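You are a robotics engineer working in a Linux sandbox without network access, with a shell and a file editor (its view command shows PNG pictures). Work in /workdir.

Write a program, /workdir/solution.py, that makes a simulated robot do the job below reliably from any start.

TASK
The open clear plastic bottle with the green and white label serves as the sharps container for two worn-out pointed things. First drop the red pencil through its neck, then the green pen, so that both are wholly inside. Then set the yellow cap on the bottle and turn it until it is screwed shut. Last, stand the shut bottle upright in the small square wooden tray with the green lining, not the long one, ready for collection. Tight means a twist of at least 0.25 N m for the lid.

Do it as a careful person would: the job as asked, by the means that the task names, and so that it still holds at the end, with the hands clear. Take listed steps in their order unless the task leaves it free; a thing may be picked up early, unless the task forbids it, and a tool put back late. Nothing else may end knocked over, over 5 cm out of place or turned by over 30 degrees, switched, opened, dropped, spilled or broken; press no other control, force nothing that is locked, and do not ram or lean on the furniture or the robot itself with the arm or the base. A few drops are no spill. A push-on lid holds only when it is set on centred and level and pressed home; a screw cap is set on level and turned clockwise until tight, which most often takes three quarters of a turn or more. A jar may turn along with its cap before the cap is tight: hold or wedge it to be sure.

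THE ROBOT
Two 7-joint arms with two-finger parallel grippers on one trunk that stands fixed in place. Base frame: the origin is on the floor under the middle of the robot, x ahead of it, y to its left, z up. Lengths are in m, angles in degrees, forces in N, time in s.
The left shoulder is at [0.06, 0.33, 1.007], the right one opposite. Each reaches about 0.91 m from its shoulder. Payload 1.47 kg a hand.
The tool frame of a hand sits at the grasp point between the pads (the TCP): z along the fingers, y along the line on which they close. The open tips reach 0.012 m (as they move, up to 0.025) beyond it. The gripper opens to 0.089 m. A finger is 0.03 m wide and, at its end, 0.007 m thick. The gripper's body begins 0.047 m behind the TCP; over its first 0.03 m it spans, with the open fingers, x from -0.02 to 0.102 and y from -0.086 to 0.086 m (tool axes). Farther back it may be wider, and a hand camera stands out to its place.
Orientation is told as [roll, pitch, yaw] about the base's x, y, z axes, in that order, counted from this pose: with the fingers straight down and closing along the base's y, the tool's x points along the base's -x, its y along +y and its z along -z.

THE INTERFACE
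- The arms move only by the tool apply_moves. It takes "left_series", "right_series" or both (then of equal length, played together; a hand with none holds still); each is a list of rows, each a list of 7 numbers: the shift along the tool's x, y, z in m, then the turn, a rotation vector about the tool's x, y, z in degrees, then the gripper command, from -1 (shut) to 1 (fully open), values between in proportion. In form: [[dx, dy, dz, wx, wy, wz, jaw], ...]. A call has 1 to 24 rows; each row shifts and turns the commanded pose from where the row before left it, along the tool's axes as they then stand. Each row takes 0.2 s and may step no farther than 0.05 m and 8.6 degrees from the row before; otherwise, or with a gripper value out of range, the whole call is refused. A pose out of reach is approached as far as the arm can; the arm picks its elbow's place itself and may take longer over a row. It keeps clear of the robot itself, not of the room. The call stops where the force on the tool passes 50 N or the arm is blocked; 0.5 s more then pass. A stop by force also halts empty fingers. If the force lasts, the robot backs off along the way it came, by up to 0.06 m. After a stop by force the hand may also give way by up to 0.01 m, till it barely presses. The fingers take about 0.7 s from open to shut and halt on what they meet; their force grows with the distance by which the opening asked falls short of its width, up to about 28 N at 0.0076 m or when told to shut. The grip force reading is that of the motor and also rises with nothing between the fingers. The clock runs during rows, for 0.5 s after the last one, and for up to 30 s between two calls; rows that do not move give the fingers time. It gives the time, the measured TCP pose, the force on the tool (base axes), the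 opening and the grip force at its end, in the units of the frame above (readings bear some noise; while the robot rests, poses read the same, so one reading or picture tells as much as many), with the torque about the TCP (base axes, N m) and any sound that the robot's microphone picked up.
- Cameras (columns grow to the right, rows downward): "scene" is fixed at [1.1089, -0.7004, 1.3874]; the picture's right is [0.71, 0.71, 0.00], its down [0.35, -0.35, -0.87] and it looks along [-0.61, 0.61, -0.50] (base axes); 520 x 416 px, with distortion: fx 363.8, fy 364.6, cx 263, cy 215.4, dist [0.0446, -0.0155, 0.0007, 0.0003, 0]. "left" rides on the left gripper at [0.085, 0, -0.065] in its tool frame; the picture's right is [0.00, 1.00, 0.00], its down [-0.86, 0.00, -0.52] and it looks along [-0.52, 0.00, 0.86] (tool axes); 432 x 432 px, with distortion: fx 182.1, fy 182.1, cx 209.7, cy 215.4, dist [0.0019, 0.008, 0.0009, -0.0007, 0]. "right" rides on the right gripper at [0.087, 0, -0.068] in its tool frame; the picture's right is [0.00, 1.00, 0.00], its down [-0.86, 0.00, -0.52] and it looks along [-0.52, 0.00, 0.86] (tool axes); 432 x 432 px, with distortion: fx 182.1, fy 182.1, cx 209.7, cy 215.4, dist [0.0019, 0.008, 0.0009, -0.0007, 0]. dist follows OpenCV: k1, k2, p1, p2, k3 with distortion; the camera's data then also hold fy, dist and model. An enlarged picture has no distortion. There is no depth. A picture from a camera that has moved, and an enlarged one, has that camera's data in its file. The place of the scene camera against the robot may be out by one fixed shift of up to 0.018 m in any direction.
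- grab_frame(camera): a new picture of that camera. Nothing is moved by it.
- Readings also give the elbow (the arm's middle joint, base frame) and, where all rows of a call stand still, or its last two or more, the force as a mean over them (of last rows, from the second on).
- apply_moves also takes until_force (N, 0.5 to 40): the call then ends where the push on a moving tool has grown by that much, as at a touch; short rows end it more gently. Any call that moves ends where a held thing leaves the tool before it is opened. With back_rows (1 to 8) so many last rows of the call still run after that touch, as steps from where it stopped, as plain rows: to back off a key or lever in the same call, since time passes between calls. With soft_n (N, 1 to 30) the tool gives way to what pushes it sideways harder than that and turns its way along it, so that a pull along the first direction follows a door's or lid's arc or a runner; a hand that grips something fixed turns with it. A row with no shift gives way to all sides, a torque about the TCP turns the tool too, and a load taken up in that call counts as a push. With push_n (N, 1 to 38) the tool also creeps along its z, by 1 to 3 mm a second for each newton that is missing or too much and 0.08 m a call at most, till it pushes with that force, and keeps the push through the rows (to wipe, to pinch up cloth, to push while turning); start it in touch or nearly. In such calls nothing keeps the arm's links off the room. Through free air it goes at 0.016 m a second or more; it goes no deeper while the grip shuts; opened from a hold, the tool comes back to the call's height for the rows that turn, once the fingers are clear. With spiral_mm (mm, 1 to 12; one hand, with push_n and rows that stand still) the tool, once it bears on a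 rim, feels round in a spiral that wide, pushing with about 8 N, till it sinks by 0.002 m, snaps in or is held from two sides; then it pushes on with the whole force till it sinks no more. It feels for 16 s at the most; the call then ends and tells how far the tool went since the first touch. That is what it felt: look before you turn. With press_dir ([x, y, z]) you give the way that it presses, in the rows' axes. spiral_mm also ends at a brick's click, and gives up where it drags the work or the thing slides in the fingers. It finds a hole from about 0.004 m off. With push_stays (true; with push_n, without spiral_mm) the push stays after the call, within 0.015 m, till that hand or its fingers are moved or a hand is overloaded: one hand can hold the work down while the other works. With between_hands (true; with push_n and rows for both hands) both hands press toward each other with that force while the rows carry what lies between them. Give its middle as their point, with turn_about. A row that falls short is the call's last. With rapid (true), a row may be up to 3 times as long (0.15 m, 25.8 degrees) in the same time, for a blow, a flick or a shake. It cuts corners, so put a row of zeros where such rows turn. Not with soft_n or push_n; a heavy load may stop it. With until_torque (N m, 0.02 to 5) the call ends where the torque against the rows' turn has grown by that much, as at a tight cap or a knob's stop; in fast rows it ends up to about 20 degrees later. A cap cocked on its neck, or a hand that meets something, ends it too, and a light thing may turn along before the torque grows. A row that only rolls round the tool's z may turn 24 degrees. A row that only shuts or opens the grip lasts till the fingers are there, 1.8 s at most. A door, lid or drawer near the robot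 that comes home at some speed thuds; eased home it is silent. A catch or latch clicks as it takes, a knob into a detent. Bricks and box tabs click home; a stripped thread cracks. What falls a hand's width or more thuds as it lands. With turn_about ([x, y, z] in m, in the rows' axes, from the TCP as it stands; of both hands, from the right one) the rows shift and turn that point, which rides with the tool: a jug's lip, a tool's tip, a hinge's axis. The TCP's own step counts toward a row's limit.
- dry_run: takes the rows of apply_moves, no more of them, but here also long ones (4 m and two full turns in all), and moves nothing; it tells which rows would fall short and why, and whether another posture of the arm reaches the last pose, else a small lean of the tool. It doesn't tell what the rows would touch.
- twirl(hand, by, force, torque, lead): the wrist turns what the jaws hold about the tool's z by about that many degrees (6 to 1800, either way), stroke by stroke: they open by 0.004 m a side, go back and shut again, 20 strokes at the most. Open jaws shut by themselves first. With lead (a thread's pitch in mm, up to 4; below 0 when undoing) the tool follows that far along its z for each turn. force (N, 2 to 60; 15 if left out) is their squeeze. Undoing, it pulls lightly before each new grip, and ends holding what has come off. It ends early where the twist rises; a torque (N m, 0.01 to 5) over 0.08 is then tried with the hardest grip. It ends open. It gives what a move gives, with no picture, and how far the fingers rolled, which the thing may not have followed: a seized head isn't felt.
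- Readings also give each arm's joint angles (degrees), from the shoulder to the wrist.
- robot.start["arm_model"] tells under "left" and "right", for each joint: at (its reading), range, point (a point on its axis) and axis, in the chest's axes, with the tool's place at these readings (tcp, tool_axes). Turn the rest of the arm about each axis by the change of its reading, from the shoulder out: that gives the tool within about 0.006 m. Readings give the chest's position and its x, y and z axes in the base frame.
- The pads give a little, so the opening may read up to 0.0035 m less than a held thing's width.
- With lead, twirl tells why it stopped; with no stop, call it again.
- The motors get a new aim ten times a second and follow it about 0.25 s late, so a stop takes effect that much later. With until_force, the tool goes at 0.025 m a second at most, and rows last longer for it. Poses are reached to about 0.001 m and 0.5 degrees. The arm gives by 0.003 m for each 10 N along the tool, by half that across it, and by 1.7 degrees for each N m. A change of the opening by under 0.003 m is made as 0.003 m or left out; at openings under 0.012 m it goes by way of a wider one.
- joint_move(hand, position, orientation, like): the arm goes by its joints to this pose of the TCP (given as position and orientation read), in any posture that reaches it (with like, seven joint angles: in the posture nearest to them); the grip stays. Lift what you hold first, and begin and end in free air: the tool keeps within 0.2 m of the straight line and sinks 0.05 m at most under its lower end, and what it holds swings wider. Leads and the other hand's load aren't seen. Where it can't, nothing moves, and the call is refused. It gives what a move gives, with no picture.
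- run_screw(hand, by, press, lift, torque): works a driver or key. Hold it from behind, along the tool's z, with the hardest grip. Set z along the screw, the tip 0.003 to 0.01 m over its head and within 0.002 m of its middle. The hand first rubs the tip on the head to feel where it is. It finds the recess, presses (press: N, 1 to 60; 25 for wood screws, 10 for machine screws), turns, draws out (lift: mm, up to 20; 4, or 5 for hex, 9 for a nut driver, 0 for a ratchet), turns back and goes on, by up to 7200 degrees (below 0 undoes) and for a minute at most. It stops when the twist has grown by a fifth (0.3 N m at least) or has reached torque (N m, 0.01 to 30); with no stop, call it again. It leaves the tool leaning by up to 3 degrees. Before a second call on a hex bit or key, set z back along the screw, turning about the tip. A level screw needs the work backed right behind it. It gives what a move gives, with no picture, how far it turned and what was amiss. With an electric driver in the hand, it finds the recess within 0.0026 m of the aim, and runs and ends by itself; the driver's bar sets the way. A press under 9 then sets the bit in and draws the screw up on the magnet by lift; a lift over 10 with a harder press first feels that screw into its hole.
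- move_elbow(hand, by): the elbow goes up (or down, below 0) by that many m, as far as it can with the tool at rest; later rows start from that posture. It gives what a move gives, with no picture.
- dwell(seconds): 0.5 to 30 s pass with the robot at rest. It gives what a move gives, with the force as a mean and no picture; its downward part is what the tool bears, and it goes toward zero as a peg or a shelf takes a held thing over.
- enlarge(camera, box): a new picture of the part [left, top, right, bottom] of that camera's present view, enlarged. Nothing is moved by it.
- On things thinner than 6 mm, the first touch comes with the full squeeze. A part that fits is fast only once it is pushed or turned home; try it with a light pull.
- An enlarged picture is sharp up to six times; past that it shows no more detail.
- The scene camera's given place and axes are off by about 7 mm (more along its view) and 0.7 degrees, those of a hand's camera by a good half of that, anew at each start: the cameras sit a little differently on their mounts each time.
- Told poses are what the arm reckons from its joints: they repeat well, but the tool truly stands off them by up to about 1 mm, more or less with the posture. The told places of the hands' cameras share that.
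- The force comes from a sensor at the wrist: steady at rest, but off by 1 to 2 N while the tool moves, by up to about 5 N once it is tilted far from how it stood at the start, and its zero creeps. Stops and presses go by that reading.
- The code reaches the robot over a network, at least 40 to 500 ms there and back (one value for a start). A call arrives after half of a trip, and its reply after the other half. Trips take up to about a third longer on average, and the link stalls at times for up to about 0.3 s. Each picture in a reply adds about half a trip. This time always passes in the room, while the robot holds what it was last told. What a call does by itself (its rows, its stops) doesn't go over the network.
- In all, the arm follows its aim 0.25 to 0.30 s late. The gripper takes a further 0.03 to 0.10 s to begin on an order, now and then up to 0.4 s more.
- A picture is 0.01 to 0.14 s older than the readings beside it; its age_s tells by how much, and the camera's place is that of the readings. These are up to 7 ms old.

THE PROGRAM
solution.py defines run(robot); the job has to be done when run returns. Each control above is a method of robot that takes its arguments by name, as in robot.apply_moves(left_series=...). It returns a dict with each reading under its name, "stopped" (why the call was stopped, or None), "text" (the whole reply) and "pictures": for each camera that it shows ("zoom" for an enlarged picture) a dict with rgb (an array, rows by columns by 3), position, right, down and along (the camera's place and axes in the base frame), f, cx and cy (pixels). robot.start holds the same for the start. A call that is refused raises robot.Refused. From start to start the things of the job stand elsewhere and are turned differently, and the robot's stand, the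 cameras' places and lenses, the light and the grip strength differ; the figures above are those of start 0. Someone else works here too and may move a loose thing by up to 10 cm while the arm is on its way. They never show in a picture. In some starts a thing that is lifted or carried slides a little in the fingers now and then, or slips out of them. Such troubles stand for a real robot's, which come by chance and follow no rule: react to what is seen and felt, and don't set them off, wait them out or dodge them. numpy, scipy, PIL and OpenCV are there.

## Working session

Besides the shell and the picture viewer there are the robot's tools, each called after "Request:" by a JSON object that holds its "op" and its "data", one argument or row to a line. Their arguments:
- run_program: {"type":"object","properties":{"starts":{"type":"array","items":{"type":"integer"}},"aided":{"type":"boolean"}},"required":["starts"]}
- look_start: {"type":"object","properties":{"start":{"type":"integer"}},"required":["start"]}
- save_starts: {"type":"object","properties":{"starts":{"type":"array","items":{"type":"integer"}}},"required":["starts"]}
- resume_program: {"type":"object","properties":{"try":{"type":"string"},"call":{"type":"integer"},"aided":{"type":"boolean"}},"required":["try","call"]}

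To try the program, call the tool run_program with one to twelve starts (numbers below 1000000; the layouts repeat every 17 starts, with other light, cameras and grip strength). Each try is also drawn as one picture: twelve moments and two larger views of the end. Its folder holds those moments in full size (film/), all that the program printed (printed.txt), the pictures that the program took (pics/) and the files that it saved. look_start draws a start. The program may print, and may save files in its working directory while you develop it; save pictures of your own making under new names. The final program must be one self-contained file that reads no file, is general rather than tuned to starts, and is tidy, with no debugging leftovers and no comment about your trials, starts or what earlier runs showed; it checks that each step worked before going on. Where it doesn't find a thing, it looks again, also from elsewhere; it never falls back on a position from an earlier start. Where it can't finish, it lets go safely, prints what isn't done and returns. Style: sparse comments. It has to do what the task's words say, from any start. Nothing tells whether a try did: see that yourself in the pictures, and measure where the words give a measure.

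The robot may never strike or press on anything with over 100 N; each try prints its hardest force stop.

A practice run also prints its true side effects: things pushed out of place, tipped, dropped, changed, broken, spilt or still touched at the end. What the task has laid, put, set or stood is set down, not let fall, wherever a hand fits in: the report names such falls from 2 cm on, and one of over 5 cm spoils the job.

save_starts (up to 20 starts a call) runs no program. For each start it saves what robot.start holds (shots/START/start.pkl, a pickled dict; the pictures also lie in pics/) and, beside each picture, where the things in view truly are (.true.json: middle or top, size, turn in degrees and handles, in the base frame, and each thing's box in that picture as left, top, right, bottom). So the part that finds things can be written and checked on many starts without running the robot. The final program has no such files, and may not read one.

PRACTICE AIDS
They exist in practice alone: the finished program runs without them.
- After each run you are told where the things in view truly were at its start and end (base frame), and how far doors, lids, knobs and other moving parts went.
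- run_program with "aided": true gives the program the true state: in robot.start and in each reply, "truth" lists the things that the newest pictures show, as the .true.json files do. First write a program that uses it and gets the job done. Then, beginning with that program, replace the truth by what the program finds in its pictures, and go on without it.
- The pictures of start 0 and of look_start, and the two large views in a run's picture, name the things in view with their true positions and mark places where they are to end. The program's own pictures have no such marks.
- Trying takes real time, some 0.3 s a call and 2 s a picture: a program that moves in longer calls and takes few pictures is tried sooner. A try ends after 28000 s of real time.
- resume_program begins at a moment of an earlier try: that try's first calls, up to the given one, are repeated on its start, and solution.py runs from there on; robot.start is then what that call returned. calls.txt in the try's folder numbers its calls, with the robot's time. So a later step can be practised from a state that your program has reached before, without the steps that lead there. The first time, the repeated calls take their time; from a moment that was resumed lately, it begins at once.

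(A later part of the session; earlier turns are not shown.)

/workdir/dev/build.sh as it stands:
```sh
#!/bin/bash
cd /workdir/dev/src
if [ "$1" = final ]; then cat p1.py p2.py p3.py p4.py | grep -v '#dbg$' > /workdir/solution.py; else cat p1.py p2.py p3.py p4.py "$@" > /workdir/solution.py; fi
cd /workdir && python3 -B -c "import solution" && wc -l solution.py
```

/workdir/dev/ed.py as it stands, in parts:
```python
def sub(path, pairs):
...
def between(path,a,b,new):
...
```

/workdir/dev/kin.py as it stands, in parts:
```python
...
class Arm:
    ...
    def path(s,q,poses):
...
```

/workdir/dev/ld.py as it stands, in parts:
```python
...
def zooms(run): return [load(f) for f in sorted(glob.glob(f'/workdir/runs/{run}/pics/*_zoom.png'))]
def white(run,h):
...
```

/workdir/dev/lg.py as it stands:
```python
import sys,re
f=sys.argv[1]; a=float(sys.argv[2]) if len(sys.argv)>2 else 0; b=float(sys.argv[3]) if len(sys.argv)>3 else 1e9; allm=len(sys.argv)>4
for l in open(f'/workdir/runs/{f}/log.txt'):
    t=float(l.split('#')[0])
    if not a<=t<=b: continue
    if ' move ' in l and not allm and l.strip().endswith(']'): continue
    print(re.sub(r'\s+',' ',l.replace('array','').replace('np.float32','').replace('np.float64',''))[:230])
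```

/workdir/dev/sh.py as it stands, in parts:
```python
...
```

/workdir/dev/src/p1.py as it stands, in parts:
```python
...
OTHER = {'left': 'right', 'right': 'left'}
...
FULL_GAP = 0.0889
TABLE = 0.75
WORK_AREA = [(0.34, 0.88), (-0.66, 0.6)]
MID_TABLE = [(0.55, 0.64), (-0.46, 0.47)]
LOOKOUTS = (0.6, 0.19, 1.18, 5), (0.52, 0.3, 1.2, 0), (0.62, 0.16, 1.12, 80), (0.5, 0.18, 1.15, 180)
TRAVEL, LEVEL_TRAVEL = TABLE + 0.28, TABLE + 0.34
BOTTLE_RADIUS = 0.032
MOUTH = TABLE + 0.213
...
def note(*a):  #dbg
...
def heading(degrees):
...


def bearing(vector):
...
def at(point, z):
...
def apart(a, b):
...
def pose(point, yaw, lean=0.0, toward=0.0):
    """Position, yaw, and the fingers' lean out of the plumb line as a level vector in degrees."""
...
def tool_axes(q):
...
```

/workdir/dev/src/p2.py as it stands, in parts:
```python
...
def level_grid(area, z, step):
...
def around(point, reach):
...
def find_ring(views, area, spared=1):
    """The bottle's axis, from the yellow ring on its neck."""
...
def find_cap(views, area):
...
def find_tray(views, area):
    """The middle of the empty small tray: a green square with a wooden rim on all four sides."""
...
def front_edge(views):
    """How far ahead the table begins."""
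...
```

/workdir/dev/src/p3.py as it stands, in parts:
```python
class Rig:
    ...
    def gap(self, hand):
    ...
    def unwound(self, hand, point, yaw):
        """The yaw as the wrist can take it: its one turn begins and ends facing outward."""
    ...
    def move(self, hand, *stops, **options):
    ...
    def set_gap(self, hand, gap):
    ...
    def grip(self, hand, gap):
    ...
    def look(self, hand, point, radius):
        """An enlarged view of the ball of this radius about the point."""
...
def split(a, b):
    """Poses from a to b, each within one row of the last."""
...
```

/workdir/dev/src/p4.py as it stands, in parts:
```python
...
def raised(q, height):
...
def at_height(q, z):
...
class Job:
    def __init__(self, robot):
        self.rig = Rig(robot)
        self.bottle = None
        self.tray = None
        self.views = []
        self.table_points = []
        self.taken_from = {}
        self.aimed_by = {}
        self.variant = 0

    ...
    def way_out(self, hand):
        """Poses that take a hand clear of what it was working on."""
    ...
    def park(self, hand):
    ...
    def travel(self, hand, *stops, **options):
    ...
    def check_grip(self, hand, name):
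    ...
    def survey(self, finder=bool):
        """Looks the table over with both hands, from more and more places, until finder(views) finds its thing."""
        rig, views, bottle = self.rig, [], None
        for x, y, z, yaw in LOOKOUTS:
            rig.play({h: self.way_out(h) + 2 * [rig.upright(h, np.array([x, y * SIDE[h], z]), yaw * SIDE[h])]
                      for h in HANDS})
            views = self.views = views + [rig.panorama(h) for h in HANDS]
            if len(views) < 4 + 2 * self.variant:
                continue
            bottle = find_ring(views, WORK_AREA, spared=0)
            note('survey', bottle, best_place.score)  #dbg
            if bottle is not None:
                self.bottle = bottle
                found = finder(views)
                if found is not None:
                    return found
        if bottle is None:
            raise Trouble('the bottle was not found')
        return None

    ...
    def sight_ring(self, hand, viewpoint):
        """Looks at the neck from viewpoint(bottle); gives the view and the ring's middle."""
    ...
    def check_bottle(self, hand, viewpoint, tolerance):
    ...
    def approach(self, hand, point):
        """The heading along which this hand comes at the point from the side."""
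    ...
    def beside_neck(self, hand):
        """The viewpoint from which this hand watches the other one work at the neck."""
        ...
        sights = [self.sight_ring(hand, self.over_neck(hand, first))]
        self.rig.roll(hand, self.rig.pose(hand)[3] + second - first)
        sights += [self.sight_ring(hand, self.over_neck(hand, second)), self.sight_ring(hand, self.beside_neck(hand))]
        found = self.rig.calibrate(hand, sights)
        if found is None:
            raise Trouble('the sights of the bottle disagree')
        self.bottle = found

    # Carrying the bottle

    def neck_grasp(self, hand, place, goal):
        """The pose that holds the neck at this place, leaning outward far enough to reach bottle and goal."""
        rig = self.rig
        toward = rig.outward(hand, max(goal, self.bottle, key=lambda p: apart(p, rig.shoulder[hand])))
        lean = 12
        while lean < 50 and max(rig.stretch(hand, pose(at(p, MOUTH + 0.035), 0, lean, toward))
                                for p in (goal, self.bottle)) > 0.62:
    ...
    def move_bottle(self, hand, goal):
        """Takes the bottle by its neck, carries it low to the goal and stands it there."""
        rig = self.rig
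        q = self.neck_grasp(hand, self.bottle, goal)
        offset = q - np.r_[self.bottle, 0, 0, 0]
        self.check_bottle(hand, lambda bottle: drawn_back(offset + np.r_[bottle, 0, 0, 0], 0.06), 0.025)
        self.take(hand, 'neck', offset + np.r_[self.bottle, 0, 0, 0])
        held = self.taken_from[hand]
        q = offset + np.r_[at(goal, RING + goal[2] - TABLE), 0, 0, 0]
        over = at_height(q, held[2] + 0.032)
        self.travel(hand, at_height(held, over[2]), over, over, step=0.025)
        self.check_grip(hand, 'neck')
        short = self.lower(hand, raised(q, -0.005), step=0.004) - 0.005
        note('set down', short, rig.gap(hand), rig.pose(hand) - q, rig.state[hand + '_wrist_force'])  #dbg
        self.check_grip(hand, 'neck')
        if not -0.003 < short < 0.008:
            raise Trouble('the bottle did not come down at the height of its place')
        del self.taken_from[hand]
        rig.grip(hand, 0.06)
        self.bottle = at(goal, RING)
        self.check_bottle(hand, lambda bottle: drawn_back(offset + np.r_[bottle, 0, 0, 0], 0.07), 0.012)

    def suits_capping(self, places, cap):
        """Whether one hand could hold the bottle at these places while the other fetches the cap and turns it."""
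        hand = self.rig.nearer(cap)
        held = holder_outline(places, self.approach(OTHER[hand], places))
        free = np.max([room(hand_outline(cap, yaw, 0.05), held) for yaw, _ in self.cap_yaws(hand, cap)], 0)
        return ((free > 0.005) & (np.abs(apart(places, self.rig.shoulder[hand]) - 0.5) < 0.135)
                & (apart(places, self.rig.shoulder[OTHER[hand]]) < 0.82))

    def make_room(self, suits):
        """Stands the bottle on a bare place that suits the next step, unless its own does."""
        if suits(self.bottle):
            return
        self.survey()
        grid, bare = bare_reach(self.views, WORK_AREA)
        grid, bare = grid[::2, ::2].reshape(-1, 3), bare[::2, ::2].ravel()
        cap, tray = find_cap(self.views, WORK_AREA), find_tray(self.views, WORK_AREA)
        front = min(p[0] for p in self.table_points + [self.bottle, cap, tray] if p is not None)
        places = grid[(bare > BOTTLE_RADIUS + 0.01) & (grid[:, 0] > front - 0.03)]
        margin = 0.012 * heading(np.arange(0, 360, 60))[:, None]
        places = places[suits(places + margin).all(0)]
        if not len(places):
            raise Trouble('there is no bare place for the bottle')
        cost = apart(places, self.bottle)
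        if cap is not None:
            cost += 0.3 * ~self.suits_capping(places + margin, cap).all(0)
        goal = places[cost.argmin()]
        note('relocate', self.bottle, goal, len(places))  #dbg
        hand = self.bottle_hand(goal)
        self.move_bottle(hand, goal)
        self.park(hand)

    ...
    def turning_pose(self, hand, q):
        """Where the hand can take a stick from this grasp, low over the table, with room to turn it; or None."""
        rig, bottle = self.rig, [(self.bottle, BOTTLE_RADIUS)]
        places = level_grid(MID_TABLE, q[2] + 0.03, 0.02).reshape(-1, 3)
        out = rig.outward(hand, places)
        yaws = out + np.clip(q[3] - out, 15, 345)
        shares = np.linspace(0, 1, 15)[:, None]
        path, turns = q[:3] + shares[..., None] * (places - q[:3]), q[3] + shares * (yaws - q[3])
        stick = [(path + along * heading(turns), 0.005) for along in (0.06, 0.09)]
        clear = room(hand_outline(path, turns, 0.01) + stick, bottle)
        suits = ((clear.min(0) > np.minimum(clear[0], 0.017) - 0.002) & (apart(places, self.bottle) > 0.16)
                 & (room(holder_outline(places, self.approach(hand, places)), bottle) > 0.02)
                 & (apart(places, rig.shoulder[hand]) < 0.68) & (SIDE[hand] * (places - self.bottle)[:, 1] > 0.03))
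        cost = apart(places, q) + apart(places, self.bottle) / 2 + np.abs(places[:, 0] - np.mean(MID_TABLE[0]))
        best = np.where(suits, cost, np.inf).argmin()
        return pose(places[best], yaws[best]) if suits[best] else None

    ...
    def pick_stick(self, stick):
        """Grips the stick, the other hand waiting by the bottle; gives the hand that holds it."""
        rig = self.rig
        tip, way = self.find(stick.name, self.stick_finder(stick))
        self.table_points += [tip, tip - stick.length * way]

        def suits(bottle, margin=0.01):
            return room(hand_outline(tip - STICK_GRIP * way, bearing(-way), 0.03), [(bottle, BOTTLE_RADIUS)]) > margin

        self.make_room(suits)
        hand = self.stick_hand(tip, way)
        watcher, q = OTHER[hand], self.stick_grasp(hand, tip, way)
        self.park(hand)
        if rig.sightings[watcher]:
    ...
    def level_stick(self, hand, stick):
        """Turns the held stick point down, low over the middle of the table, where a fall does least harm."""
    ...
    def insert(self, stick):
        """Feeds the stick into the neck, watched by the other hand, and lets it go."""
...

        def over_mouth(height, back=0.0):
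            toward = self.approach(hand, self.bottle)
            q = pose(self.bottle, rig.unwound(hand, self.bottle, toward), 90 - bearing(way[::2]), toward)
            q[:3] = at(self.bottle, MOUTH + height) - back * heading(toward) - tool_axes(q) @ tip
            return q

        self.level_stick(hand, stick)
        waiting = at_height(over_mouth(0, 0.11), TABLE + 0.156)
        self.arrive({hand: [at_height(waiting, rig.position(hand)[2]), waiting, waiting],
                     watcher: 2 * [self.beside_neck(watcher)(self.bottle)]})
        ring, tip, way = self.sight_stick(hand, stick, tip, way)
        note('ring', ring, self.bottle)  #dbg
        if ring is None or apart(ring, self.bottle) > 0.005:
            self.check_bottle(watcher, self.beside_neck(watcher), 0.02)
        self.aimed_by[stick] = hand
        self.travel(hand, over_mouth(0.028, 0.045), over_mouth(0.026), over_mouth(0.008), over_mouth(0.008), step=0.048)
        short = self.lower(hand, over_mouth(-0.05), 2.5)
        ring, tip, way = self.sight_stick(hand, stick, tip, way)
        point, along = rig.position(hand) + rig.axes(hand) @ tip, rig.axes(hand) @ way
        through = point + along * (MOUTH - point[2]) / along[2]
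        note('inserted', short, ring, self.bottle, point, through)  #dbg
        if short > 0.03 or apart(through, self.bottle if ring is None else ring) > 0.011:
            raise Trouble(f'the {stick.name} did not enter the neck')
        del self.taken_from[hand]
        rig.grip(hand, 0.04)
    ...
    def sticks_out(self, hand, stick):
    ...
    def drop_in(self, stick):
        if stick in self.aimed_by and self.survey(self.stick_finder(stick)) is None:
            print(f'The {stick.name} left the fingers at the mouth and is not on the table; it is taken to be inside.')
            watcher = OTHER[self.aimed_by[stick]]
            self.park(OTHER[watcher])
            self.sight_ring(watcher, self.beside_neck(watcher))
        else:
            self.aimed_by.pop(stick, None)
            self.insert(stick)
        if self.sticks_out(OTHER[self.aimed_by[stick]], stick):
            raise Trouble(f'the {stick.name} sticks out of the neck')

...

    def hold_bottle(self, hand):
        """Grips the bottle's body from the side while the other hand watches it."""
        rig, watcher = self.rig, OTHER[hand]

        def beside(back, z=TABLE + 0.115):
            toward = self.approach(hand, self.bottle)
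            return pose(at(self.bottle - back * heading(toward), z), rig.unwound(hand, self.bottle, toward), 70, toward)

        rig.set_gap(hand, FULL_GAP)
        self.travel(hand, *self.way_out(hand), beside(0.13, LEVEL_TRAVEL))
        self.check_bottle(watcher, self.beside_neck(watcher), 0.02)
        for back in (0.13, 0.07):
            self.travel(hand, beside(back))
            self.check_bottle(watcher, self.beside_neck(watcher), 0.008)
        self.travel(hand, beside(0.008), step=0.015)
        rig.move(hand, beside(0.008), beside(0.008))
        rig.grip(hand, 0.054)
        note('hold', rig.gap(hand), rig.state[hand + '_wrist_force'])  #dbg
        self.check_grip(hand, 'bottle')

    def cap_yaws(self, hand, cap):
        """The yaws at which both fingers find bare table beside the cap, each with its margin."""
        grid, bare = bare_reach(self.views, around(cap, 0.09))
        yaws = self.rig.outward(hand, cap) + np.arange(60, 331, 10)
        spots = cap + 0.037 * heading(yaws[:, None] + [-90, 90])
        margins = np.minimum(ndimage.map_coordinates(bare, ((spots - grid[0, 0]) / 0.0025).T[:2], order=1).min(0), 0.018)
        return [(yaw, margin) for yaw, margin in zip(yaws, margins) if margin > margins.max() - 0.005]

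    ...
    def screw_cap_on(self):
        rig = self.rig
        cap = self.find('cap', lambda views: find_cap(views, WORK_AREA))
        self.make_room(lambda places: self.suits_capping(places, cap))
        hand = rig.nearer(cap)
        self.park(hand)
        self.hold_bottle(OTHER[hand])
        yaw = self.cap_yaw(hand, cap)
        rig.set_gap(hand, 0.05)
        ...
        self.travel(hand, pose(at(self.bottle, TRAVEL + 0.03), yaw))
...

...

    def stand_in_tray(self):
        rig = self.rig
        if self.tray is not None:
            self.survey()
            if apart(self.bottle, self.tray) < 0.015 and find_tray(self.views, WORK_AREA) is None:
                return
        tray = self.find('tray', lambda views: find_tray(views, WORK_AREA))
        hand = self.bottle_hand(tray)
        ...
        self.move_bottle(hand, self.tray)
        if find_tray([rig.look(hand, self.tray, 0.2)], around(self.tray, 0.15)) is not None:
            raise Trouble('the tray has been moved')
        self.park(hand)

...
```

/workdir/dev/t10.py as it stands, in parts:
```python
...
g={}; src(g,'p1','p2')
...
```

```bash
cd /workdir/dev; python3 - <<'E'
from ed import *
sub('p1.py',[('''MID_TABLE = [(0.55, 0.64), (-0.46, 0.47)]
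''','''MID_TABLE = 0.16
''')])
sub('p4.py',[
('''        self.table_points = []
''','''        self.front = None
'''),
('''            bottle = find_ring(views, WORK_AREA, spared=0)
''','''            self.front = self.front or front_edge(views)
            bottle = find_ring(views, WORK_AREA, spared=0)
'''),
('''        cap, tray = find_cap(self.views, WORK_AREA), find_tray(self.views, WORK_AREA)
        front = min(p[0] for p in self.table_points + [self.bottle, cap, tray] if p is not None)
        places = grid[(bare > BOTTLE_RADIUS + 0.01) & (grid[:, 0] > front - 0.03)]
''','''        places = grid[(bare > BOTTLE_RADIUS + 0.01) & (grid[:, 0] > self.front + 0.06)]
'''),
('''        cost = apart(places, self.bottle)
        if cap is not None:
''','''        cost = apart(places, self.bottle) + np.maximum(self.front + MID_TABLE - places[:, 0], 0) / 2
        cap = find_cap(self.views, WORK_AREA)
        if cap is not None:
'''),
('''        places = level_grid(MID_TABLE, q[2] + 0.03, 0.02).reshape(-1, 3)
''','''        middle = self.front + MID_TABLE
        places = level_grid([(middle - 0.06, middle + 0.03), (-0.46, 0.47)], q[2] + 0.03, 0.02).reshape(-1, 3)
'''),
('''np.abs(places[:, 0] - np.mean(MID_TABLE[0]))''','''2 * np.abs(places[:, 0] - middle)'''),
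('''        self.table_points += [tip, tip - stick.length * way]
''',''),
('''        def over_mouth(height, back=0.0):
            toward = self.approach(hand, self.bottle)
            q = pose(self.bottle, rig.unwound(hand, self.bottle, toward), 90 - bearing(way[::2]), toward)
            q[:3] = at(self.bottle, MOUTH + height) - back * heading(toward) - tool_axes(q) @ tip
            return q

        self.level_stick(hand, stick)
        waiting = at_height(over_mouth(0, 0.11), TABLE + 0.156)
''','''        def over_mouth(height, aside=0.0):
            toward = self.approach(hand, self.bottle)
            q = pose(self.bottle, rig.unwound(hand, self.bottle, toward), 90 - bearing(way[::2]), toward)
            q[:3] = at(self.bottle, MOUTH + height) + aside - tool_axes(q) @ tip
            return q

        self.level_stick(hand, stick)
        aside = -0.11 * heading(self.approach(hand, self.bottle))
        aside[0] = max(aside[0], self.front + MID_TABLE - 0.02 - self.bottle[0])
        waiting = at_height(over_mouth(0, aside), TABLE + 0.156)
'''),
('''        self.travel(hand, over_mouth(0.028, 0.045), over_mouth(0.026), over_mouth(0.008), over_mouth(0.008), step=0.048)
''','''        self.travel(hand, over_mouth(0.028, 0.42 * aside), over_mouth(0.026), *2 * [over_mouth(0.008)], step=0.048)
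'''),
('''        del self.taken_from[hand]
        rig.grip(hand, 0.04)
        self.travel(hand, *self.way_out(hand), raised(rig.pose(hand), 0.1))
''','''        del self.taken_from[hand]
        # The blow of the falling stick can topple the light bottle.
        try:
            self.hold_bottle(watcher)
        except Trouble as trouble:
            print(f'The bottle is not held for the {stick.name}: {trouble}.')
        rig.grip(hand, 0.04)
        rig.move(hand, *self.way_out(hand), raised(rig.pose(hand), 0.1))
        rig.grip(watcher, FULL_GAP)
        self.travel(watcher, *self.way_out(watcher))
'''),
('''            watcher = OTHER[self.aimed_by[stick]]
            self.park(OTHER[watcher])
            self.sight_ring(watcher, self.beside_neck(watcher))
        else:
            self.aimed_by.pop(stick, None)
            self.insert(stick)
        if self.sticks_out(OTHER[self.aimed_by[stick]], stick):
''','''            self.park(self.aimed_by[stick])
        else:
            self.aimed_by.pop(stick, None)
            self.insert(stick)
        watcher = OTHER[self.aimed_by[stick]]
        self.check_bottle(watcher, self.beside_neck(watcher), 0.015)
        if self.sticks_out(watcher, stick):
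'''),
('''        if self.tray is not None:
            self.survey()
            if apart(self.bottle, self.tray) < 0.015 and find_tray(self.views, WORK_AREA) is None:
                return
''','''        if self.tray is not None:
            self.survey()
            if apart(self.bottle, self.tray) < 0.015 and not self.tray_elsewhere(self.views):
                return
'''),
('''        if find_tray([rig.look(hand, self.tray, 0.2)], around(self.tray, 0.15)) is not None:
''','''        if self.tray_elsewhere([rig.look(hand, self.tray, 0.2)]):
'''),
('''    def stand_in_tray(self):
''','''    def tray_elsewhere(self, views):
        tray = find_tray(views, around(self.tray, 0.15))
        return tray is not None and apart(tray, self.tray) > 0.025

    def stand_in_tray(self):
'''),
('''        self.hold_bottle(OTHER[hand])
        yaw =''','''        self.hold_bottle(OTHER[hand], watcher=hand)
        yaw ='''),
])
between('p4.py','''    def hold_bottle(self, hand):''','''    def cap_yaws(''','')
sub('p4.py',[('''    def suits_capping(self, places, cap):
''','''    def hold_bottle(self, hand, watcher=None):
        """Grips the bottle's body from the side; a watching hand makes sure that it stays where it is meanwhile."""
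        rig = self.rig

        def beside(back, z=TABLE + 0.115):
            toward = self.approach(hand, self.bottle)
            return pose(at(self.bottle - back * heading(toward), z), rig.unwound(hand, self.bottle, toward), 70, toward)

        rig.set_gap(hand, FULL_GAP)
        self.travel(hand, *self.way_out(hand), beside(0.13, LEVEL_TRAVEL))
        for back, tolerance in ((0.13, 0.02), (0.07, 0.008), (0.008, 0.008)):
            if watcher:
                self.check_bottle(watcher, self.beside_neck(watcher), tolerance)
            self.travel(hand, beside(back), step=0.04 if back > 0.05 else 0.015)
        rig.move(hand, beside(0.008), beside(0.008))
        rig.grip(hand, 0.054)
        note('hold', rig.gap(hand), rig.state[hand + '_wrist_force'])  #dbg
        self.check_grip(hand, 'bottle')

    def suits_capping(self, places, cap):
'''),('# Carrying the bottle','# Holding and carrying the bottle')])
E
cat ed.py; grep -n "def cap_yaws" -B4 src/p4.py; cat t9.py; ./build.sh
```

```text
def sub(path, pairs):
    path='/workdir/dev/src/'+path; s=open(path).read()
    for a,b in pairs:
        assert s.count(a)==1,(path,a,s.count(a))
        s=s.replace(a,b)
    open(path,'w').write(s)
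def between(path,a,b,new):
    path='/workdir/dev/src/'+path; s=open(path).read(); i=s.index(a); j=s.index(b,i) if b else len(s)
    open(path,'w').write(s[:i]+new+s[j:])
455-            raise Trouble(f'the {stick.name} sticks out of the neck')
456-
457-    # The cap
458-
459:    def cap_yaws(self, hand, cap):
import sys,re,pickle; sys.path.insert(0,'dev')
from ld import *
g=globals(); src(g,'p1','p2','p3','p4')
class R: start=pickle.load(open('/workdir/shots/0/start.pkl','rb'))
job=Job(R); print(job.rig.pose('left'),job.rig.pose('right'))
import subprocess
for s in range(17):
    L=layout(s); job.bottle=at(L['water bottle'][0],RING); o=f"{s} b{L['water bottle'][0]}"
    for st in (PENCIL,PEN):
        if st.name not in L: o+=' ?'; continue
        c,y=L[st.name]; way=heading(float(y)); tip=at(c,TABLE)+way*st.length/2
        h=job.stick_hand(tip,way); q=job.stick_grasp(h,tip,way); t=job.turning_pose(h,q)
        o+=f" | {h} {q[:2]} {q[3]:.0f} -> "+('None' if t is None else f"{t[:2]} {t[3]:.0f}")
    print(o)
1209 solution.py
```

```bash
cd /workdir; sed -i "s/job.bottle=at(L\['water bottle'\]\[0\],RING);/job.bottle=at(L['water bottle'][0],RING); job.front={0:.415,1:.415,3:.415,5:.415,6:.515,12:.515}.get(s,.465);/" dev/t9.py; python3 dev/t9.py; cat > dev/t11.py <<'E'
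from t10 import *
for d in sorted(glob.glob('/workdir/runs/01[2-5]_*')):
    run=os.path.basename(d); log=open(d+'/log.txt').read()
    import re
    m=re.findall(r'near (\w+) tray \S+ \[([^\]]*)\]',log)
    if not m: continue
    h=m[0][0]; tray=np.array(m[0][1].split(),float)
    calls=[l.split() for l in open(d+'/calls.txt')]; en=[int(c[0]) for c in calls if c[0].isdigit() and c[-1]=='enlarge']
    k=[l for l in log.split('\n') if 'set down' in l and float(l.split('#')[0])>float([x for x in log.split('\n') if ' tray 0.0' in x][0].split('#')[0])]
    if not k: continue
    n=int(k[0].split('#')[1].split()[0]); idx=[i for i,c in enumerate(en) if c>n][1]
    z=zooms(run); v=g['View'](z[idx],np.zeros(6),white(run,h))
    f=g['find_tray']([v],g['around'](tray,0.15)); b=g['find_tray'].dbg
    print(run,tray,f,round(float(b[0]),3),b[2],getattr(v,'share',None))
E
cd dev; python3 t11.py
```

```text
[ 0.3601  0.1541  1.1982 -0.0001  0.1    -0.1   ] [  0.3585  -0.1578   1.2323 359.9      0.1     -0.0002]
0 b[0.489 0.134] | right [ 0.4464 -0.2971] 245 -> [ 0.575 -0.22 ] 245 | right [ 0.6165 -0.4949] -6 -> [ 0.575 -0.46 ] 1
1 b[ 0.522 -0.064] | right [0.6371 0.021 ] 95 -> [ 0.595 -0.22 ] 95 | right [ 0.4484 -0.4547] 237 -> [ 0.575 -0.38 ] 237
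2 b[ 0.636 -0.135] | left [0.6171 0.0315] 29 -> [0.625 0.04 ] 29 | right [ 0.6184 -0.3386] 284 -> [ 0.625 -0.34 ] 284
3 b[0.671 0.021] | right [ 0.4529 -0.108 ] 274 -> [ 0.575 -0.12 ] 274 | right [ 0.5246 -0.3611] 345 -> [ 0.575 -0.34 ] 344
4 b[0.536 0.136] | right [ 0.6368 -0.1024] 216 -> [ 0.625 -0.1  ] 216 | right [ 0.5254 -0.1918] 280 -> [ 0.625 -0.14 ] 280
5 b[ 0.636 -0.034] | right [ 0.5637 -0.175 ] 288 -> [ 0.575 -0.2  ] 288 | right [ 0.6049 -0.4901] 45 -> [ 0.575 -0.46 ] 45
6 b[0.624 0.058] | right [ 0.5862 -0.139 ] 259 -> [ 0.675 -0.1  ] 259 | right [ 0.7108 -0.1811] 95 -> [ 0.675 -0.16 ] 95
7 b[0.524 0.022] | right [ 0.6498 -0.118 ] 280 -> [ 0.625 -0.12 ] 280 | right [ 0.5642 -0.4211] 129 -> [ 0.625 -0.38 ] 129
8 b[ 0.68  -0.008] | right [ 0.5345 -0.0112] 237 -> [ 0.565 -0.12 ] 237 | right [ 0.5949 -0.1243] 367 -> [ 0.625 -0.16 ] 362
9 b[0.575 0.104] | right [ 0.5484 -0.1868] 51 -> [ 0.625 -0.14 ] 51 | right [ 0.544  -0.0905] 362 -> [ 0.625 -0.06 ] 362
10 b[ 0.551 -0.07 ] | right [ 0.6681 -0.165 ] 266 -> [ 0.625 -0.22 ] 266 | right [ 0.5106 -0.3169] 163 -> [ 0.625 -0.26 ] 163
11 b[ 0.563 -0.049] | right [ 0.634 -0.03 ] 271 -> [ 0.645 -0.42 ] 271 | right [ 0.6444 -0.5124] 194 -> [ 0.625 -0.46 ] 194
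12 b[0.612 0.02 ] | right [ 0.6007 -0.117 ] 75 -> [ 0.675 -0.14 ] 75 | right [ 0.722 -0.128] 266 -> [ 0.675 -0.14 ] 266
13 b[ 0.613 -0.138] | right [ 0.5142 -0.291 ] 103 -> [ 0.625 -0.3  ] 103 | right [ 0.6478 -0.3446] 143 -> [ 0.625 -0.34 ] 143
14 b[0.732 0.171] | right [ 0.5527 -0.076 ] 72 -> [ 0.625 -0.04 ] 72 | right [ 0.6259 -0.3093] 78 -> [ 0.625 -0.3  ] 78
15 b[0.646 0.097] | right [ 0.632  -0.1078] 192 -> [ 0.625 -0.1  ] 192 | right [ 0.6129 -0.2873] 136 -> [ 0.625 -0.28 ] 136
16 b[0.598 0.025] | right [ 0.6842 -0.267 ] 256 -> [ 0.625 -0.24 ] 256 | right [ 0.5372 -0.1339] 231 -> [ 0.625 -0.14 ] 231
012_start24 [0.5837 0.3006 0.755 ] None 0.09 None None
012_start28 [0.6405 0.1978 0.755 ] [0.637  0.2033 0.755 ] 0.096 [0.6405 0.2038 0.755 ] 0.6041666666666666
012_start29 [0.7052 0.2013 0.755 ] None 0.09 None None
012_start35 [0.476  0.3457 0.755 ] None 0.09 None None
013_start43 [0.547  0.3022 0.755 ] None 0.09 None None
013_start44 [0.6385 0.3492 0.755 ] None 0.09 None None
013_start46 [0.7056 0.201  0.755 ] None 0.09 None None
013_start47 [0.5955 0.3675 0.755 ] None 0.09 None None
013_start48 [0.6511 0.3148 0.755 ] [0.6471 0.3164 0.755 ] 0.11 [0.6481 0.3118 0.755 ] 0.6875
013_start49 [0.5523 0.4294 0.755 ] None 0.09 None None
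013_start50 [0.6188 0.2101 0.755 ] None 0.09 None NoneTraceback (most recent call last):
  File "/workdir/dev/t11.py", line 3, in <module>
    run=os.path.basename(d); log=open(d+'/log.txt').read()
                                 ~~~~^^^^^^^^^^^^^^
FileNotFoundError: [Errno 2] No such file or directory: '/workdir/runs/013_start53/log.txt'
```

Request:
{"op": "run_program", "data": {
  "starts": [57,24,56,66,67,68,69,70]
}}

```text
start 57: the program ran to its end; ended at 393 s after 215 calls; force stops 0; side effects: none; picture: runs/018_start57/film.png
truly, at the start (base frame, m): pencil middle [0.586, -0.14, 0.754], turned 79.0 degrees; water bottle middle [0.624, 0.058, 0.856], turned -41.0 degrees; pen middle [0.712, -0.195, 0.755], turned -86.0 degrees; weighing tray top [0.785, 0.108, 0.755], turned -79.0 degrees
truly, at the end (base frame, m): pencil middle [0.785, 0.102, 0.845], turned 97.0 degrees; water bottle middle [0.784, 0.107, 0.862], turned -41.0 degrees; pen middle [0.79, 0.112, 0.828], turned 164.0 degrees; weighing tray top [0.785, 0.108, 0.755], turned -79.0 degrees
truly, parts that move: clock minutes button slides from 0 (shut) to 3 (open) mm: -0 at the start, -0 to -0 on the way, -0 at the end; clock start button slides from 0 (shut) to 3 (open) mm: -0 at the start, -0 to -0 on the way, -0 at the end; clock rocker turns from -6 (shut) to 6 (open) degrees: -6 at the start, -6 to -6 on the way, -6 at the end; clock reset button slides from 0 (shut) to 3 (open) mm: -0 at the start, -0 to -0 on the way, -0 at the end; clock power switch slides from 0 (shut) to 14 (open) mm: 14 at the start, 14 to 14 on the way, 14 at the end; battery lid turns from 0 (shut) to 88 (open) degrees: -0 at the start, -0 to -0 on the way, -0 at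 the end; battery lid catch slides from 0 (shut) to 9 (open) mm: 0 at the start, 0 to 0 on the way, 0 at the end; ink pad lid turns from 0 (shut) to 130 (open) degrees: -0 at the start, -0 to -0 on the way, -0 at the end
Could not drop the pencil in: stopped in row 7 (right hand): the held thing left the tool.
Could not drop the pen in: the pen is not in the fingers.

start 24: the program ran to its end; ended at 296 s after 150 calls; force stops 0; side effects: none; picture: runs/018_start24/film.png
truly, at the start (base frame, m): pencil middle [0.65, -0.119, 0.754], turned 100.0 degrees; water bottle middle [0.524, 0.022, 0.856], turned -62.0 degrees; pen middle [0.573, -0.432, 0.755], turned -51.0 degrees; weighing tray top [0.581, 0.299, 0.755], turned 8.0 degrees
truly, at the end (base frame, m): pencil middle [0.579, 0.299, 0.845], turned 63.0 degrees; water bottle middle [0.582, 0.302, 0.861], turned -63.0 degrees; pen middle [0.588, 0.3, 0.827], turned 102.0 degrees; weighing tray top [0.581, 0.299, 0.755], turned 8.0 degrees; lid middle [0.582, 0.302, 0.965], turned 10.0 degrees; weighing tray middle [0.581, 0.299, 0.758], turned 8.0 degrees
truly, parts that move: clock rocker turns from -6 (shut) to 6 (open) degrees: -6 at the start, -6 to -6 on the way, -6 at the end; clock start button slides from 0 (shut) to 3 (open) mm: -0 at the start, -0 to -0 on the way, -0 at the end; clock minutes button slides from 0 (shut) to 3 (open) mm: -0 at the start, -0 to -0 on the way, -0 at the end; clock reset button slides from 0 (shut) to 3 (open) mm: -0 at the start, -0 to -0 on the way, -0 at the end; clock power switch slides from 0 (shut) to 14 (open) mm: 14 at the start, 14 to 14 on the way, 14 at the end; battery lid turns from 0 (shut) to 88 (open) degrees: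 -0 at the start, -0 to -0 on the way, -0 at the end; battery lid catch slides from 0 (shut) to 9 (open) mm: 0 at the start, 0 to 0 on the way, 0 at the end; ink pad lid turns from 0 (shut) to 130 (open) degrees: -0 at the start, -0 to -0 on the way, -0 at the end

start 56: the program ran to its end; ended at 308 s after 188 calls; force stops 0; side effects: none; picture: runs/018_start56/film.png
truly, at the start (base frame, m): pencil middle [0.564, -0.176, 0.754], turned 108.0 degrees; water bottle middle [0.636, -0.034, 0.856], turned 36.0 degrees; pen middle [0.595, -0.5, 0.755], turned -135.0 degrees; weighing tray top [0.583, 0.226, 0.755], turned 31.0 degrees
truly, at the end (base frame, m): pencil middle [0.585, 0.23, 0.845], turned -127.0 degrees; water bottle middle [0.582, 0.226, 0.861], turned 36.0 degrees; pen middle [0.572, 0.231, 0.828], turned -70.0 degrees; weighing tray top [0.583, 0.226, 0.755], turned 31.0 degrees; lid middle [0.582, 0.226, 0.965], turned 9.0 degrees
truly, parts that move: clock rocker turns from -6 (shut) to 6 (open) degrees: -6 at the start, -6 to -6 on the way, -6 at the end; clock power switch slides from 0 (shut) to 14 (open) mm: 14 at the start, 14 to 14 on the way, 14 at the end; clock minutes button slides from 0 (shut) to 3 (open) mm: -0 at the start, -0 to -0 on the way, -0 at the end; clock start button slides from 0 (shut) to 3 (open) mm: -0 at the start, -0 to -0 on the way, -0 at the end; clock reset button slides from 0 (shut) to 3 (open) mm: -0 at the start, -0 to -0 on the way, -0 at the end; battery lid turns from 0 (shut) to 88 (open) degrees: -0 at the start, -0 to -0 on the way, -0 at the end; ink pad lid turns from 0 (shut) to 130 (open) degrees: -0 at the start, -0 to -0 on the way, -0 at the end; battery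 lid catch slides from 0 (shut) to 9 (open) mm: 0 at the start, 0 to 0 on the way, 0 at the end

start 66: the program ran to its end; ended at 367 s after 209 calls; force stops 0; side effects: none; picture: runs/018_start66/film.png
truly, at the start (base frame, m): pencil middle [0.631, -0.108, 0.754], turned 12.0 degrees; water bottle middle [0.646, 0.097, 0.856], turned -17.0 degrees; pen middle [0.623, -0.297, 0.755], turned -44.0 degrees; weighing tray top [0.552, 0.428, 0.755], turned 121.0 degrees
truly, at the end (base frame, m): pencil middle [0.554, 0.426, 0.845], turned 99.0 degrees; water bottle middle [0.554, 0.428, 0.861], turned -19.0 degrees; pen middle [0.56, 0.436, 0.828], turned 153.0 degrees; weighing tray top [0.552, 0.428, 0.755], turned 121.0 degrees; lid middle [0.554, 0.428, 0.965], turned 7.0 degrees; weighing tray middle [0.552, 0.428, 0.758], turned 121.0 degrees
truly, parts that move: clock rocker turns from -6 (shut) to 6 (open) degrees: -6 at the start, -6 to -6 on the way, -6 at the end; clock start button slides from 0 (shut) to 3 (open) mm: -0 at the start, -0 to -0 on the way, -0 at the end; clock minutes button slides from 0 (shut) to 3 (open) mm: -0 at the start, -0 to -0 on the way, -0 at the end; clock reset button slides from 0 (shut) to 3 (open) mm: -0 at the start, -0 to -0 on the way, -0 at the end; ink pad lid turns from 0 (shut) to 130 (open) degrees: -0 at the start, -0 to -0 on the way, -0 at the end; kitchen scale tare button slides from 0 (shut) to 2 (open) mm: -0 at the start, -0 to -0 on the way, -0 at the end; clock power switch slides from 0 (shut) to 14 (open) mm: 14 at the start, 14 to 14 on the way, 14 at the end; battery lid turns from 0 (shut) to 88 (open) degrees: -0 at the start, -0 to -0 on the way, -0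 at the end
Could not drop the pencil in: the pencil was no longer where it had been seen.

start 67: the program ran to its end; ended at 379 s after 209 calls; force stops 0; side effects: none; picture: runs/018_start67/film.png
truly, at the start (base frame, m): pencil middle [0.684, -0.268, 0.754], turned 76.0 degrees; water bottle middle [0.598, 0.025, 0.856], turned 36.0 degrees; pen middle [0.546, -0.123, 0.755], turned 51.0 degrees; weighing tray top [0.621, 0.209, 0.755], turned -105.0 degrees
truly, at the end (base frame, m): pencil middle [0.63, 0.206, 0.845], turned 157.0 degrees; water bottle middle [0.624, 0.209, 0.861], turned 35.0 degrees; pen middle [0.622, 0.211, 0.827], turned -120.0 degrees; weighing tray top [0.621, 0.209, 0.755], turned -105.0 degrees; lid middle [0.624, 0.209, 0.965], turned 4.0 degrees
truly, parts that move: clock rocker turns from -6 (shut) to 6 (open) degrees: -6 at the start, -6 to -6 on the way, -6 at the end; clock minutes button slides from 0 (shut) to 3 (open) mm: -0 at the start, -0 to -0 on the way, -0 at the end; clock start button slides from 0 (shut) to 3 (open) mm: -0 at the start, -0 to -0 on the way, -0 at the end; clock reset button slides from 0 (shut) to 3 (open) mm: -0 at the start, -0 to -0 on the way, -0 at the end; clock power switch slides from 0 (shut) to 14 (open) mm: 14 at the start, 14 to 14 on the way, 14 at the end; battery lid turns from 0 (shut) to 88 (open) degrees: -0 at the start, -0 to -0 on the way, -0 at the end; battery lid catch slides from 0 (shut) to 9 (open) mm: 0 at the start, 0 to 0 on the way, 0 at the end; ink pad lid turns from 0 (shut) to 130 (open) degrees: -0 at the start, -0 to -0 on the way, -0 at the end
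Could not drop the pencil in: the pencil was no longer where it had been seen.

start 68: the program ran to its end; ended at 372 s after 211 calls; force stops 0; side effects: none; picture: runs/018_start68/film.png
truly, at the start (base frame, m): pencil middle [0.446, -0.298, 0.754], turned 65.0 degrees; water bottle middle [0.489, 0.134, 0.856], turned 25.0 degrees; pen middle [0.603, -0.491, 0.755], turned 164.0 degrees; weighing tray top [0.626, 0.301, 0.755], turned -93.0 degrees
truly, at the end (base frame, m): pencil middle [0.629, 0.296, 0.845], turned 160.0 degrees; water bottle middle [0.625, 0.3, 0.861], turned 27.0 degrees; pen middle [0.632, 0.308, 0.828], turned -166.0 degrees; weighing tray top [0.626, 0.301, 0.755], turned -93.0 degrees; lid middle [0.625, 0.3, 0.965], turned 9.0 degrees; weighing tray middle [0.626, 0.301, 0.758], turned -93.0 degrees
truly, parts that move: clock rocker turns from -6 (shut) to 6 (open) degrees: -6 at the start, -6 to -6 on the way, -6 at the end; clock start button slides from 0 (shut) to 3 (open) mm: -0 at the start, -0 to -0 on the way, -0 at the end; clock minutes button slides from 0 (shut) to 3 (open) mm: -0 at the start, -0 to -0 on the way, -0 at the end; clock reset button slides from 0 (shut) to 3 (open) mm: -0 at the start, -0 to -0 on the way, -0 at the end; clock power switch slides from 0 (shut) to 14 (open) mm: 14 at the start, 14 to 14 on the way, 14 at the end; battery lid catch slides from 0 (shut) to 9 (open) mm: 0 at the start, 0 to 0 on the way, 0 at the end; battery lid turns from 0 (shut) to 88 (open) degrees: -0 at the start, -0 to -0 on the way, -0 at the end; kitchen scale tare button slides from 0 (shut) to 2 (open) mm: -0 at the start, -0 to -0 on the way, -0 at the end
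Could not drop the pen in: the pen is not in the fingers.

start 69: the program ran to its end; ended at 439 s after 210 calls; force stops 0; side effects: none; picture: runs/018_start69/film.png
truly, at the start (base frame, m): pencil middle [0.637, 0.022, 0.754], turned -85.0 degrees; water bottle middle [0.522, -0.064, 0.856], turned 29.0 degrees; pen middle [0.456, -0.443, 0.755], turned 57.0 degrees; weighing tray top [0.476, 0.345, 0.755], turned 179.0 degrees
truly, at the end (base frame, m): pencil middle [0.474, 0.339, 0.845], turned 82.0 degrees; water bottle middle [0.477, 0.342, 0.861], turned 30.0 degrees; pen middle [0.481, 0.351, 0.829], turned -73.0 degrees; weighing tray top [0.476, 0.345, 0.755], turned 178.0 degrees; lid middle [0.477, 0.342, 0.965], turned 8.0 degrees; weighing tray middle [0.476, 0.345, 0.758], turned 178.0 degrees
truly, parts that move: clock rocker turns from -6 (shut) to 6 (open) degrees: -6 at the start, -6 to -6 on the way, -6 at the end; clock minutes button slides from 0 (shut) to 3 (open) mm: -0 at the start, -0 to -0 on the way, -0 at the end; clock start button slides from 0 (shut) to 3 (open) mm: -0 at the start, -0 to -0 on the way, -0 at the end; clock reset button slides from 0 (shut) to 3 (open) mm: -0 at the start, -0 to -0 on the way, -0 at the end; clock power switch slides from 0 (shut) to 14 (open) mm: 14 at the start, 14 to 14 on the way, 14 at the end; battery lid turns from 0 (shut) to 88 (open) degrees: -0 at the start, -0 to -0 on the way, -0 at the end; ink pad lid turns from 0 (shut) to 130 (open) degrees: -0 at the start, -0 to -0 on the way, -0 at the end; battery lid catch slides from 0 (shut) to 9 (open) mm: 0 at the start, 0 to 0 on the way, 0 at the end
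Could not screw the cap on: the cap did not go over the neck.

start 70: the program ran to its end; ended at 304 s after 181 calls; force stops 0; side effects: none; picture: runs/018_start70/film.png
truly, at the start (base frame, m): pencil middle [0.618, 0.032, 0.754], turned -151.0 degrees; water bottle middle [0.636, -0.135, 0.856], turned -13.0 degrees; pen middle [0.615, -0.325, 0.755], turned 104.0 degrees; weighing tray top [0.586, 0.314, 0.755], turned 156.0 degrees
truly, at the end (base frame, m): pencil middle [0.588, 0.315, 0.845], turned -110.0 degrees; water bottle middle [0.587, 0.311, 0.861], turned -11.0 degrees; pen middle [0.582, 0.302, 0.827], turned -1.0 degrees; weighing tray top [0.586, 0.314, 0.755], turned 156.0 degrees; lid middle [0.587, 0.311, 0.965], turned 10.0 degrees; weighing tray middle [0.586, 0.314, 0.758], turned 156.0 degrees
truly, parts that move: clock rocker turns from -6 (shut) to 6 (open) degrees: -6 at the start, -6 to -6 on the way, -6 at the end; clock minutes button slides from 0 (shut) to 3 (open) mm: -0 at the start, -0 to -0 on the way, -0 at the end; clock start button slides from 0 (shut) to 3 (open) mm: -0 at the start, -0 to -0 on the way, -0 at the end; clock reset button slides from 0 (shut) to 3 (open) mm: -0 at the start, -0 to -0 on the way, -0 at the end; battery lid turns from 0 (shut) to 88 (open) degrees: -0 at the start, -0 to -0 on the way, -0 at the end; battery lid catch slides from 0 (shut) to 9 (open) mm: 0 at the start, 0 to 0 on the way, 0 at the end; ink pad lid turns from 0 (shut) to 130 (open) degrees: -0 at the start, -0 to -0 on the way, -0 at the end; clock power switch slides from 0 (shut) to 14 (open) mm: 14 at the start, 14 to 14 on the way, 14 at the end
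```

```bash
cd /workdir; python3 dev/sh.py | tail -8; for s in 57 24 56 66 67 68 69 70; do echo "== $s: $(grep -c SHORT runs/018_start$s/log.txt) $(grep ' hold ' runs/018_start$s/log.txt | cut -d' ' -f3 | tr '\n' ' ') $(grep ' turn ' runs/018_start$s/log.txt | tail -1 | cut -c1-150)"; done; python3 dev/lg.py 018_start70 | grep -A45 "DONE drop the pen in" | cut -c1-190 | head -50
```

```text
runs/018_start24 [([-0.2, 2.3], 0.8), ([1.4, -0.3], 1.3)]
runs/018_start56 [([0.0, -0.1], 1.6), ([0.8, -0.3], 3.3)]
runs/018_start57 [([0.0, -0.8], 1.9), ([-0.2, 0.4], 0.9)]
runs/018_start66 [([0.4, 1.6], 0.6), ([-0.3, 1.5], 0.9)]
runs/018_start67 [([-0.3, 0.4], 1.7), ([-0.8, -3.6], 1.4)]
runs/018_start68 [([0.0, -1.5], 1.8), ([-0.4, 0.1], 3.4)]
runs/018_start69 [([0.6, 0.1], 0.6), ([1.1, 0.6], 1.3)]
runs/018_start70 [([0.1, -1.5], 0.9), ([0.7, 1.8], 1.8)]
== 57: 0 0.0607 0.0607 0.0607  354.6#194 turn [ 0.6257  0.0571  0.9798 24.6995 -0.3561  0.0563] 0.0103 [0.8, -0.7, -0.7] [0.06, 0.13, 0.37] 0.0314 
== 24: 0 0.06 0.06 0.0612  258.6#129 turn [ 0.5272  0.0227  0.9819 33.2005  0.2449 -0.5568] 0.0091 [0.1, -0.2, -0.3] [-0.02, 0.02, 0.36] 0.0312 
== 56: 0 0.0603 0.0603 0.06  278.1#167 turn [  0.5947  -0.0068   0.979  207.3      0.2666   0.1376] 0.0119 [-0.4, -0.7, 0.3] [0.02, -0.08, 0.38] 0.0312 
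== 66: 0 0.0607 0.0604 0.0607  332.2#188 turn [ 0.592   0.056   0.9808 29.8     0.0994 -0.1736] 0.0092 [0.6, -0.2, 0.1] [-0.04, 0.07, 0.43] 0.0314 
== 67: 0 0.0612 0.0612 0.0612  342.9#187 turn [0.5515 0.0247 0.9817 2.4003 0.3955 0.1167] 0.0092 [-0.2, -0.6, 0.1] [0.0, -0.1, 0.42] 0.0311 
== 68: 0 0.0614 0.0614 0.0614  335.7#189 turn [ 0.5313  0.0611  0.9823 21.6999 -0.1299  0.0559] 0.0082 [-0.5, -1.0, 0.3] [0.1, -0.1, 0.37] 0.0317 
== 69: 0 0.0612 0.0608 0.0596 0.0596  401.5#189 turn [  0.5148  -0.06     0.9789 124.5017   0.6129  -0.1855] 0.0117 [0.3, -0.7, 0.1] [0.03, 0.05, 0.43] 0.0316 
== 70: 0 0.0597 0.0597 0.0609  268.5#159 turn [ 0.5644 -0.0324  0.9813  0.9     0.      0.    ] 0.0095 [0.2, -0.3, -0.1] [-0.03, -0.01, 0.36] 0.0316 
172.2#97 DONE drop the pen in 
185.3#109 survey [ 0.6327 -0.1351 0.9475] (([0.3059, 0.183 , 0.076 , 0.1895]), (0.8155723959207535), (0.19521145820617675)) 
185.3#109 relocate [ 0.6327 -0.1351 0.9475] [ 0.565 -0.035 0.75 ] 217 
195.2#113 near right bottle 0.012 [ 0.633 -0.1364 0.9475] (([0.373]), (0.4475812196731568), (0.0)) 1.0 0.001578199164751556 
200.2#117 took neck 0.0267 [-0.0005 -0.0001 0.0002 0.033 0.0289 0.2253] [-0.3, -0.2, 0.1] 
205.3#119 move right [0.562, -0.036, 0.958, 198.788, 11.361, 3.865] rows 10 miss [0.8, -0.2, 5.2, -0.1, 0.0, 0.2] j [7, 15, 26, 104, -12, 51, 20] stopped in row 10 (right hand): the force on
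205.3#119 set down 0.00024963838825909235 0.0267 [ 0.0008 -0.0002 0.0002 -0.067 0.036 0.2054] [-0.3, 0.0, 0.3] 
207.7#122 near right bottle 0.012 [ 0.5657 -0.0349 0.9475] (([0.2846]), (0.3415451645851135), (0.0)) 0.8888888888888888 0.0014981568278056097 
218.1#127 near left bottle 0.012 [ 0.5652 -0.0343 0.9475] (([0.4132]), (0.4958238244056701), (0.0)) 0.8888888888888888 0.0009053786044833505 
221.1#130 near left bottle 0.012 [ 0.565 -0.0342 0.9475] (([0.4167]), (0.49998328685760496), (0.0)) 0.8888888888888888 0.0007834200255651233 
223.3#133 near left bottle 0.012 [ 0.5643 -0.0338 0.9475] (([0.3957]), (0.47488471269607535), (0.0)) 0.9111111111111111 0.0006897918708525204 
227.9#136 hold 0.0609 [-0.8, -0.1, 2.3] 
227.9#136 cap yaws [(41, 18, 33), (51, 18, 26), (61, 18, 21), (71, 18, 21), (81, 18, 24), (91, 15, 31), (101, 14, 40), (181, 13, 64), (191, 14, 69), (201, 17, 75), (211, 18, 77), (221, 18, 7
238.0#140 near left bottle 0.012 [ 0.5625 -0.0314 0.9475] (([0.4044]), (0.4853367805480957), (0.0)) 0.9333333333333333 -0.000448732098288451 
241.4#143 near left cap 0.012 [0.629 0.12 0.75 ] (([0.515]), (0.6179409742355346), (0.0)) 1.0 0.0005532301474963853 
243.0#145 near left cap 0.012 [0.6287 0.1198 0.75 ] (([0.5133]), (0.6159588575363157), (0.0)) 1.0 0.0005389293436800151 
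247.6#149 took cap 0.0316 [ 0.0002 -0.0003 0.0003 0.3721 0. 0. ] [-0.2, -0.3, -0.2] 
247.6#150 held cap [ 0.0009 -0.0013 0.0278] 1.0 0.0001569825916096938 [ 0.0002 -0.0002 0.0278] 
253.0#152 move left [0.564, -0.032, 0.98, 261.4, 0.0, 0.0] rows 9 miss [-0.1, -1.0, 4.5, -0.2, 0.2, 0.2] j [-102, -57, 98, 69, 56, 95, 90] stopped in row 9 (left hand): the force on the tool
253.0#152 seated 0.006500000000000061 [-0.0001 -0.001 -0.0145] [-0.1, -0.5, 0.6] 
258.4#153 turn [ 0.564 -0.0329 0.9828 141.6 -0.0621 -0.0784] 0.008 [-1.6, 1.1, 3.8] [-0.02, 0.02, 0.02] 0.0316 
263.9#154 turn [ 0.5643 -0.0322 0.9815 21.6 0. 0. ] 0.0093 [-0.4, -0.3, 3.4] [0.05, 0.02, 0.01] 0.0316 
265.1#155 turn [ 0.5638 -0.0323 0.9814 12.2 -0.0211 0.0977] 0.0094 [-0.4, 0.5, 0.8] [0.05, 0.02, -0.2] 0.0316 stopped in row 4 (left hand): the torque grew by the amount 
265.9#156 turn [ 0.5641 -0.0323 0.9814 10.4 0. 0. ] 0.0094 [0.3, -0.4, 0.2] [0.01, -0.08, 0.2] 0.0316 
266.9#157 turn [ 0.5643 -0.0323 0.9814 6.7 0. 0. ] 0.0094 [0.2, -0.3, 0.1] [-0.03, -0.03, 0.25] 0.0316 
267.7#158 turn [ 0.5644 -0.0323 0.9813 4. 0. 0. ] 0.0095 [0.3, -0.3, -0.2] [-0.03, 0.0, 0.31] 0.0316 
268.5#159 turn [ 0.5644 -0.0324 0.9813 0.9 0. 0. ] 0.0095 [0.2, -0.3, -0.1] [-0.03, -0.01, 0.36] 0.0316 
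277.8#164 DONE screw the cap on 
284.6#168 near left tray 0.012 [0.5849 0.3135 0.755 ] (([0.5133]), (0.6159588575363157), (0.0)) 1.0 0.0008169433575274737 
287.4#170 near left bottle 0.012 [ 0.562 -0.0323 0.9475] (([0.4532]), (0.5438942670822143), (0.0)) 0.8444444444444444 0.0011198114801996856 
292.6#174 took neck 0.0307 [-0. 0.0003 0.0002 -0.1643 -0.2864 0.2865] [-0.2, -0.3, 0.1] 
299.1#176 move left [0.582, 0.315, 0.963, 144.274, 9.742, -7.007] rows 9 miss [0.4, -0.5, 5.2, -0.1, -0.1, -0.2] j [-104, -29, 92, 113, 42, 64, -64] stopped in row 9 (left hand): the force o
299.1#176 set down 0.00024963838825898133 0.0307 [ 0.0004 -0.0005 0.0002 -0.0955 -0.127 -0.176 ] [-0.4, -0.2, 0.6] 
301.5#179 near left bottle 0.012 [0.5843 0.3129 0.9475] (([0.5096]), (0.6114769935607911), (0.0)) 0.8888888888888888 0.0018448231425272016 
303.7#181 DONE stand the bottle in the tray 
```

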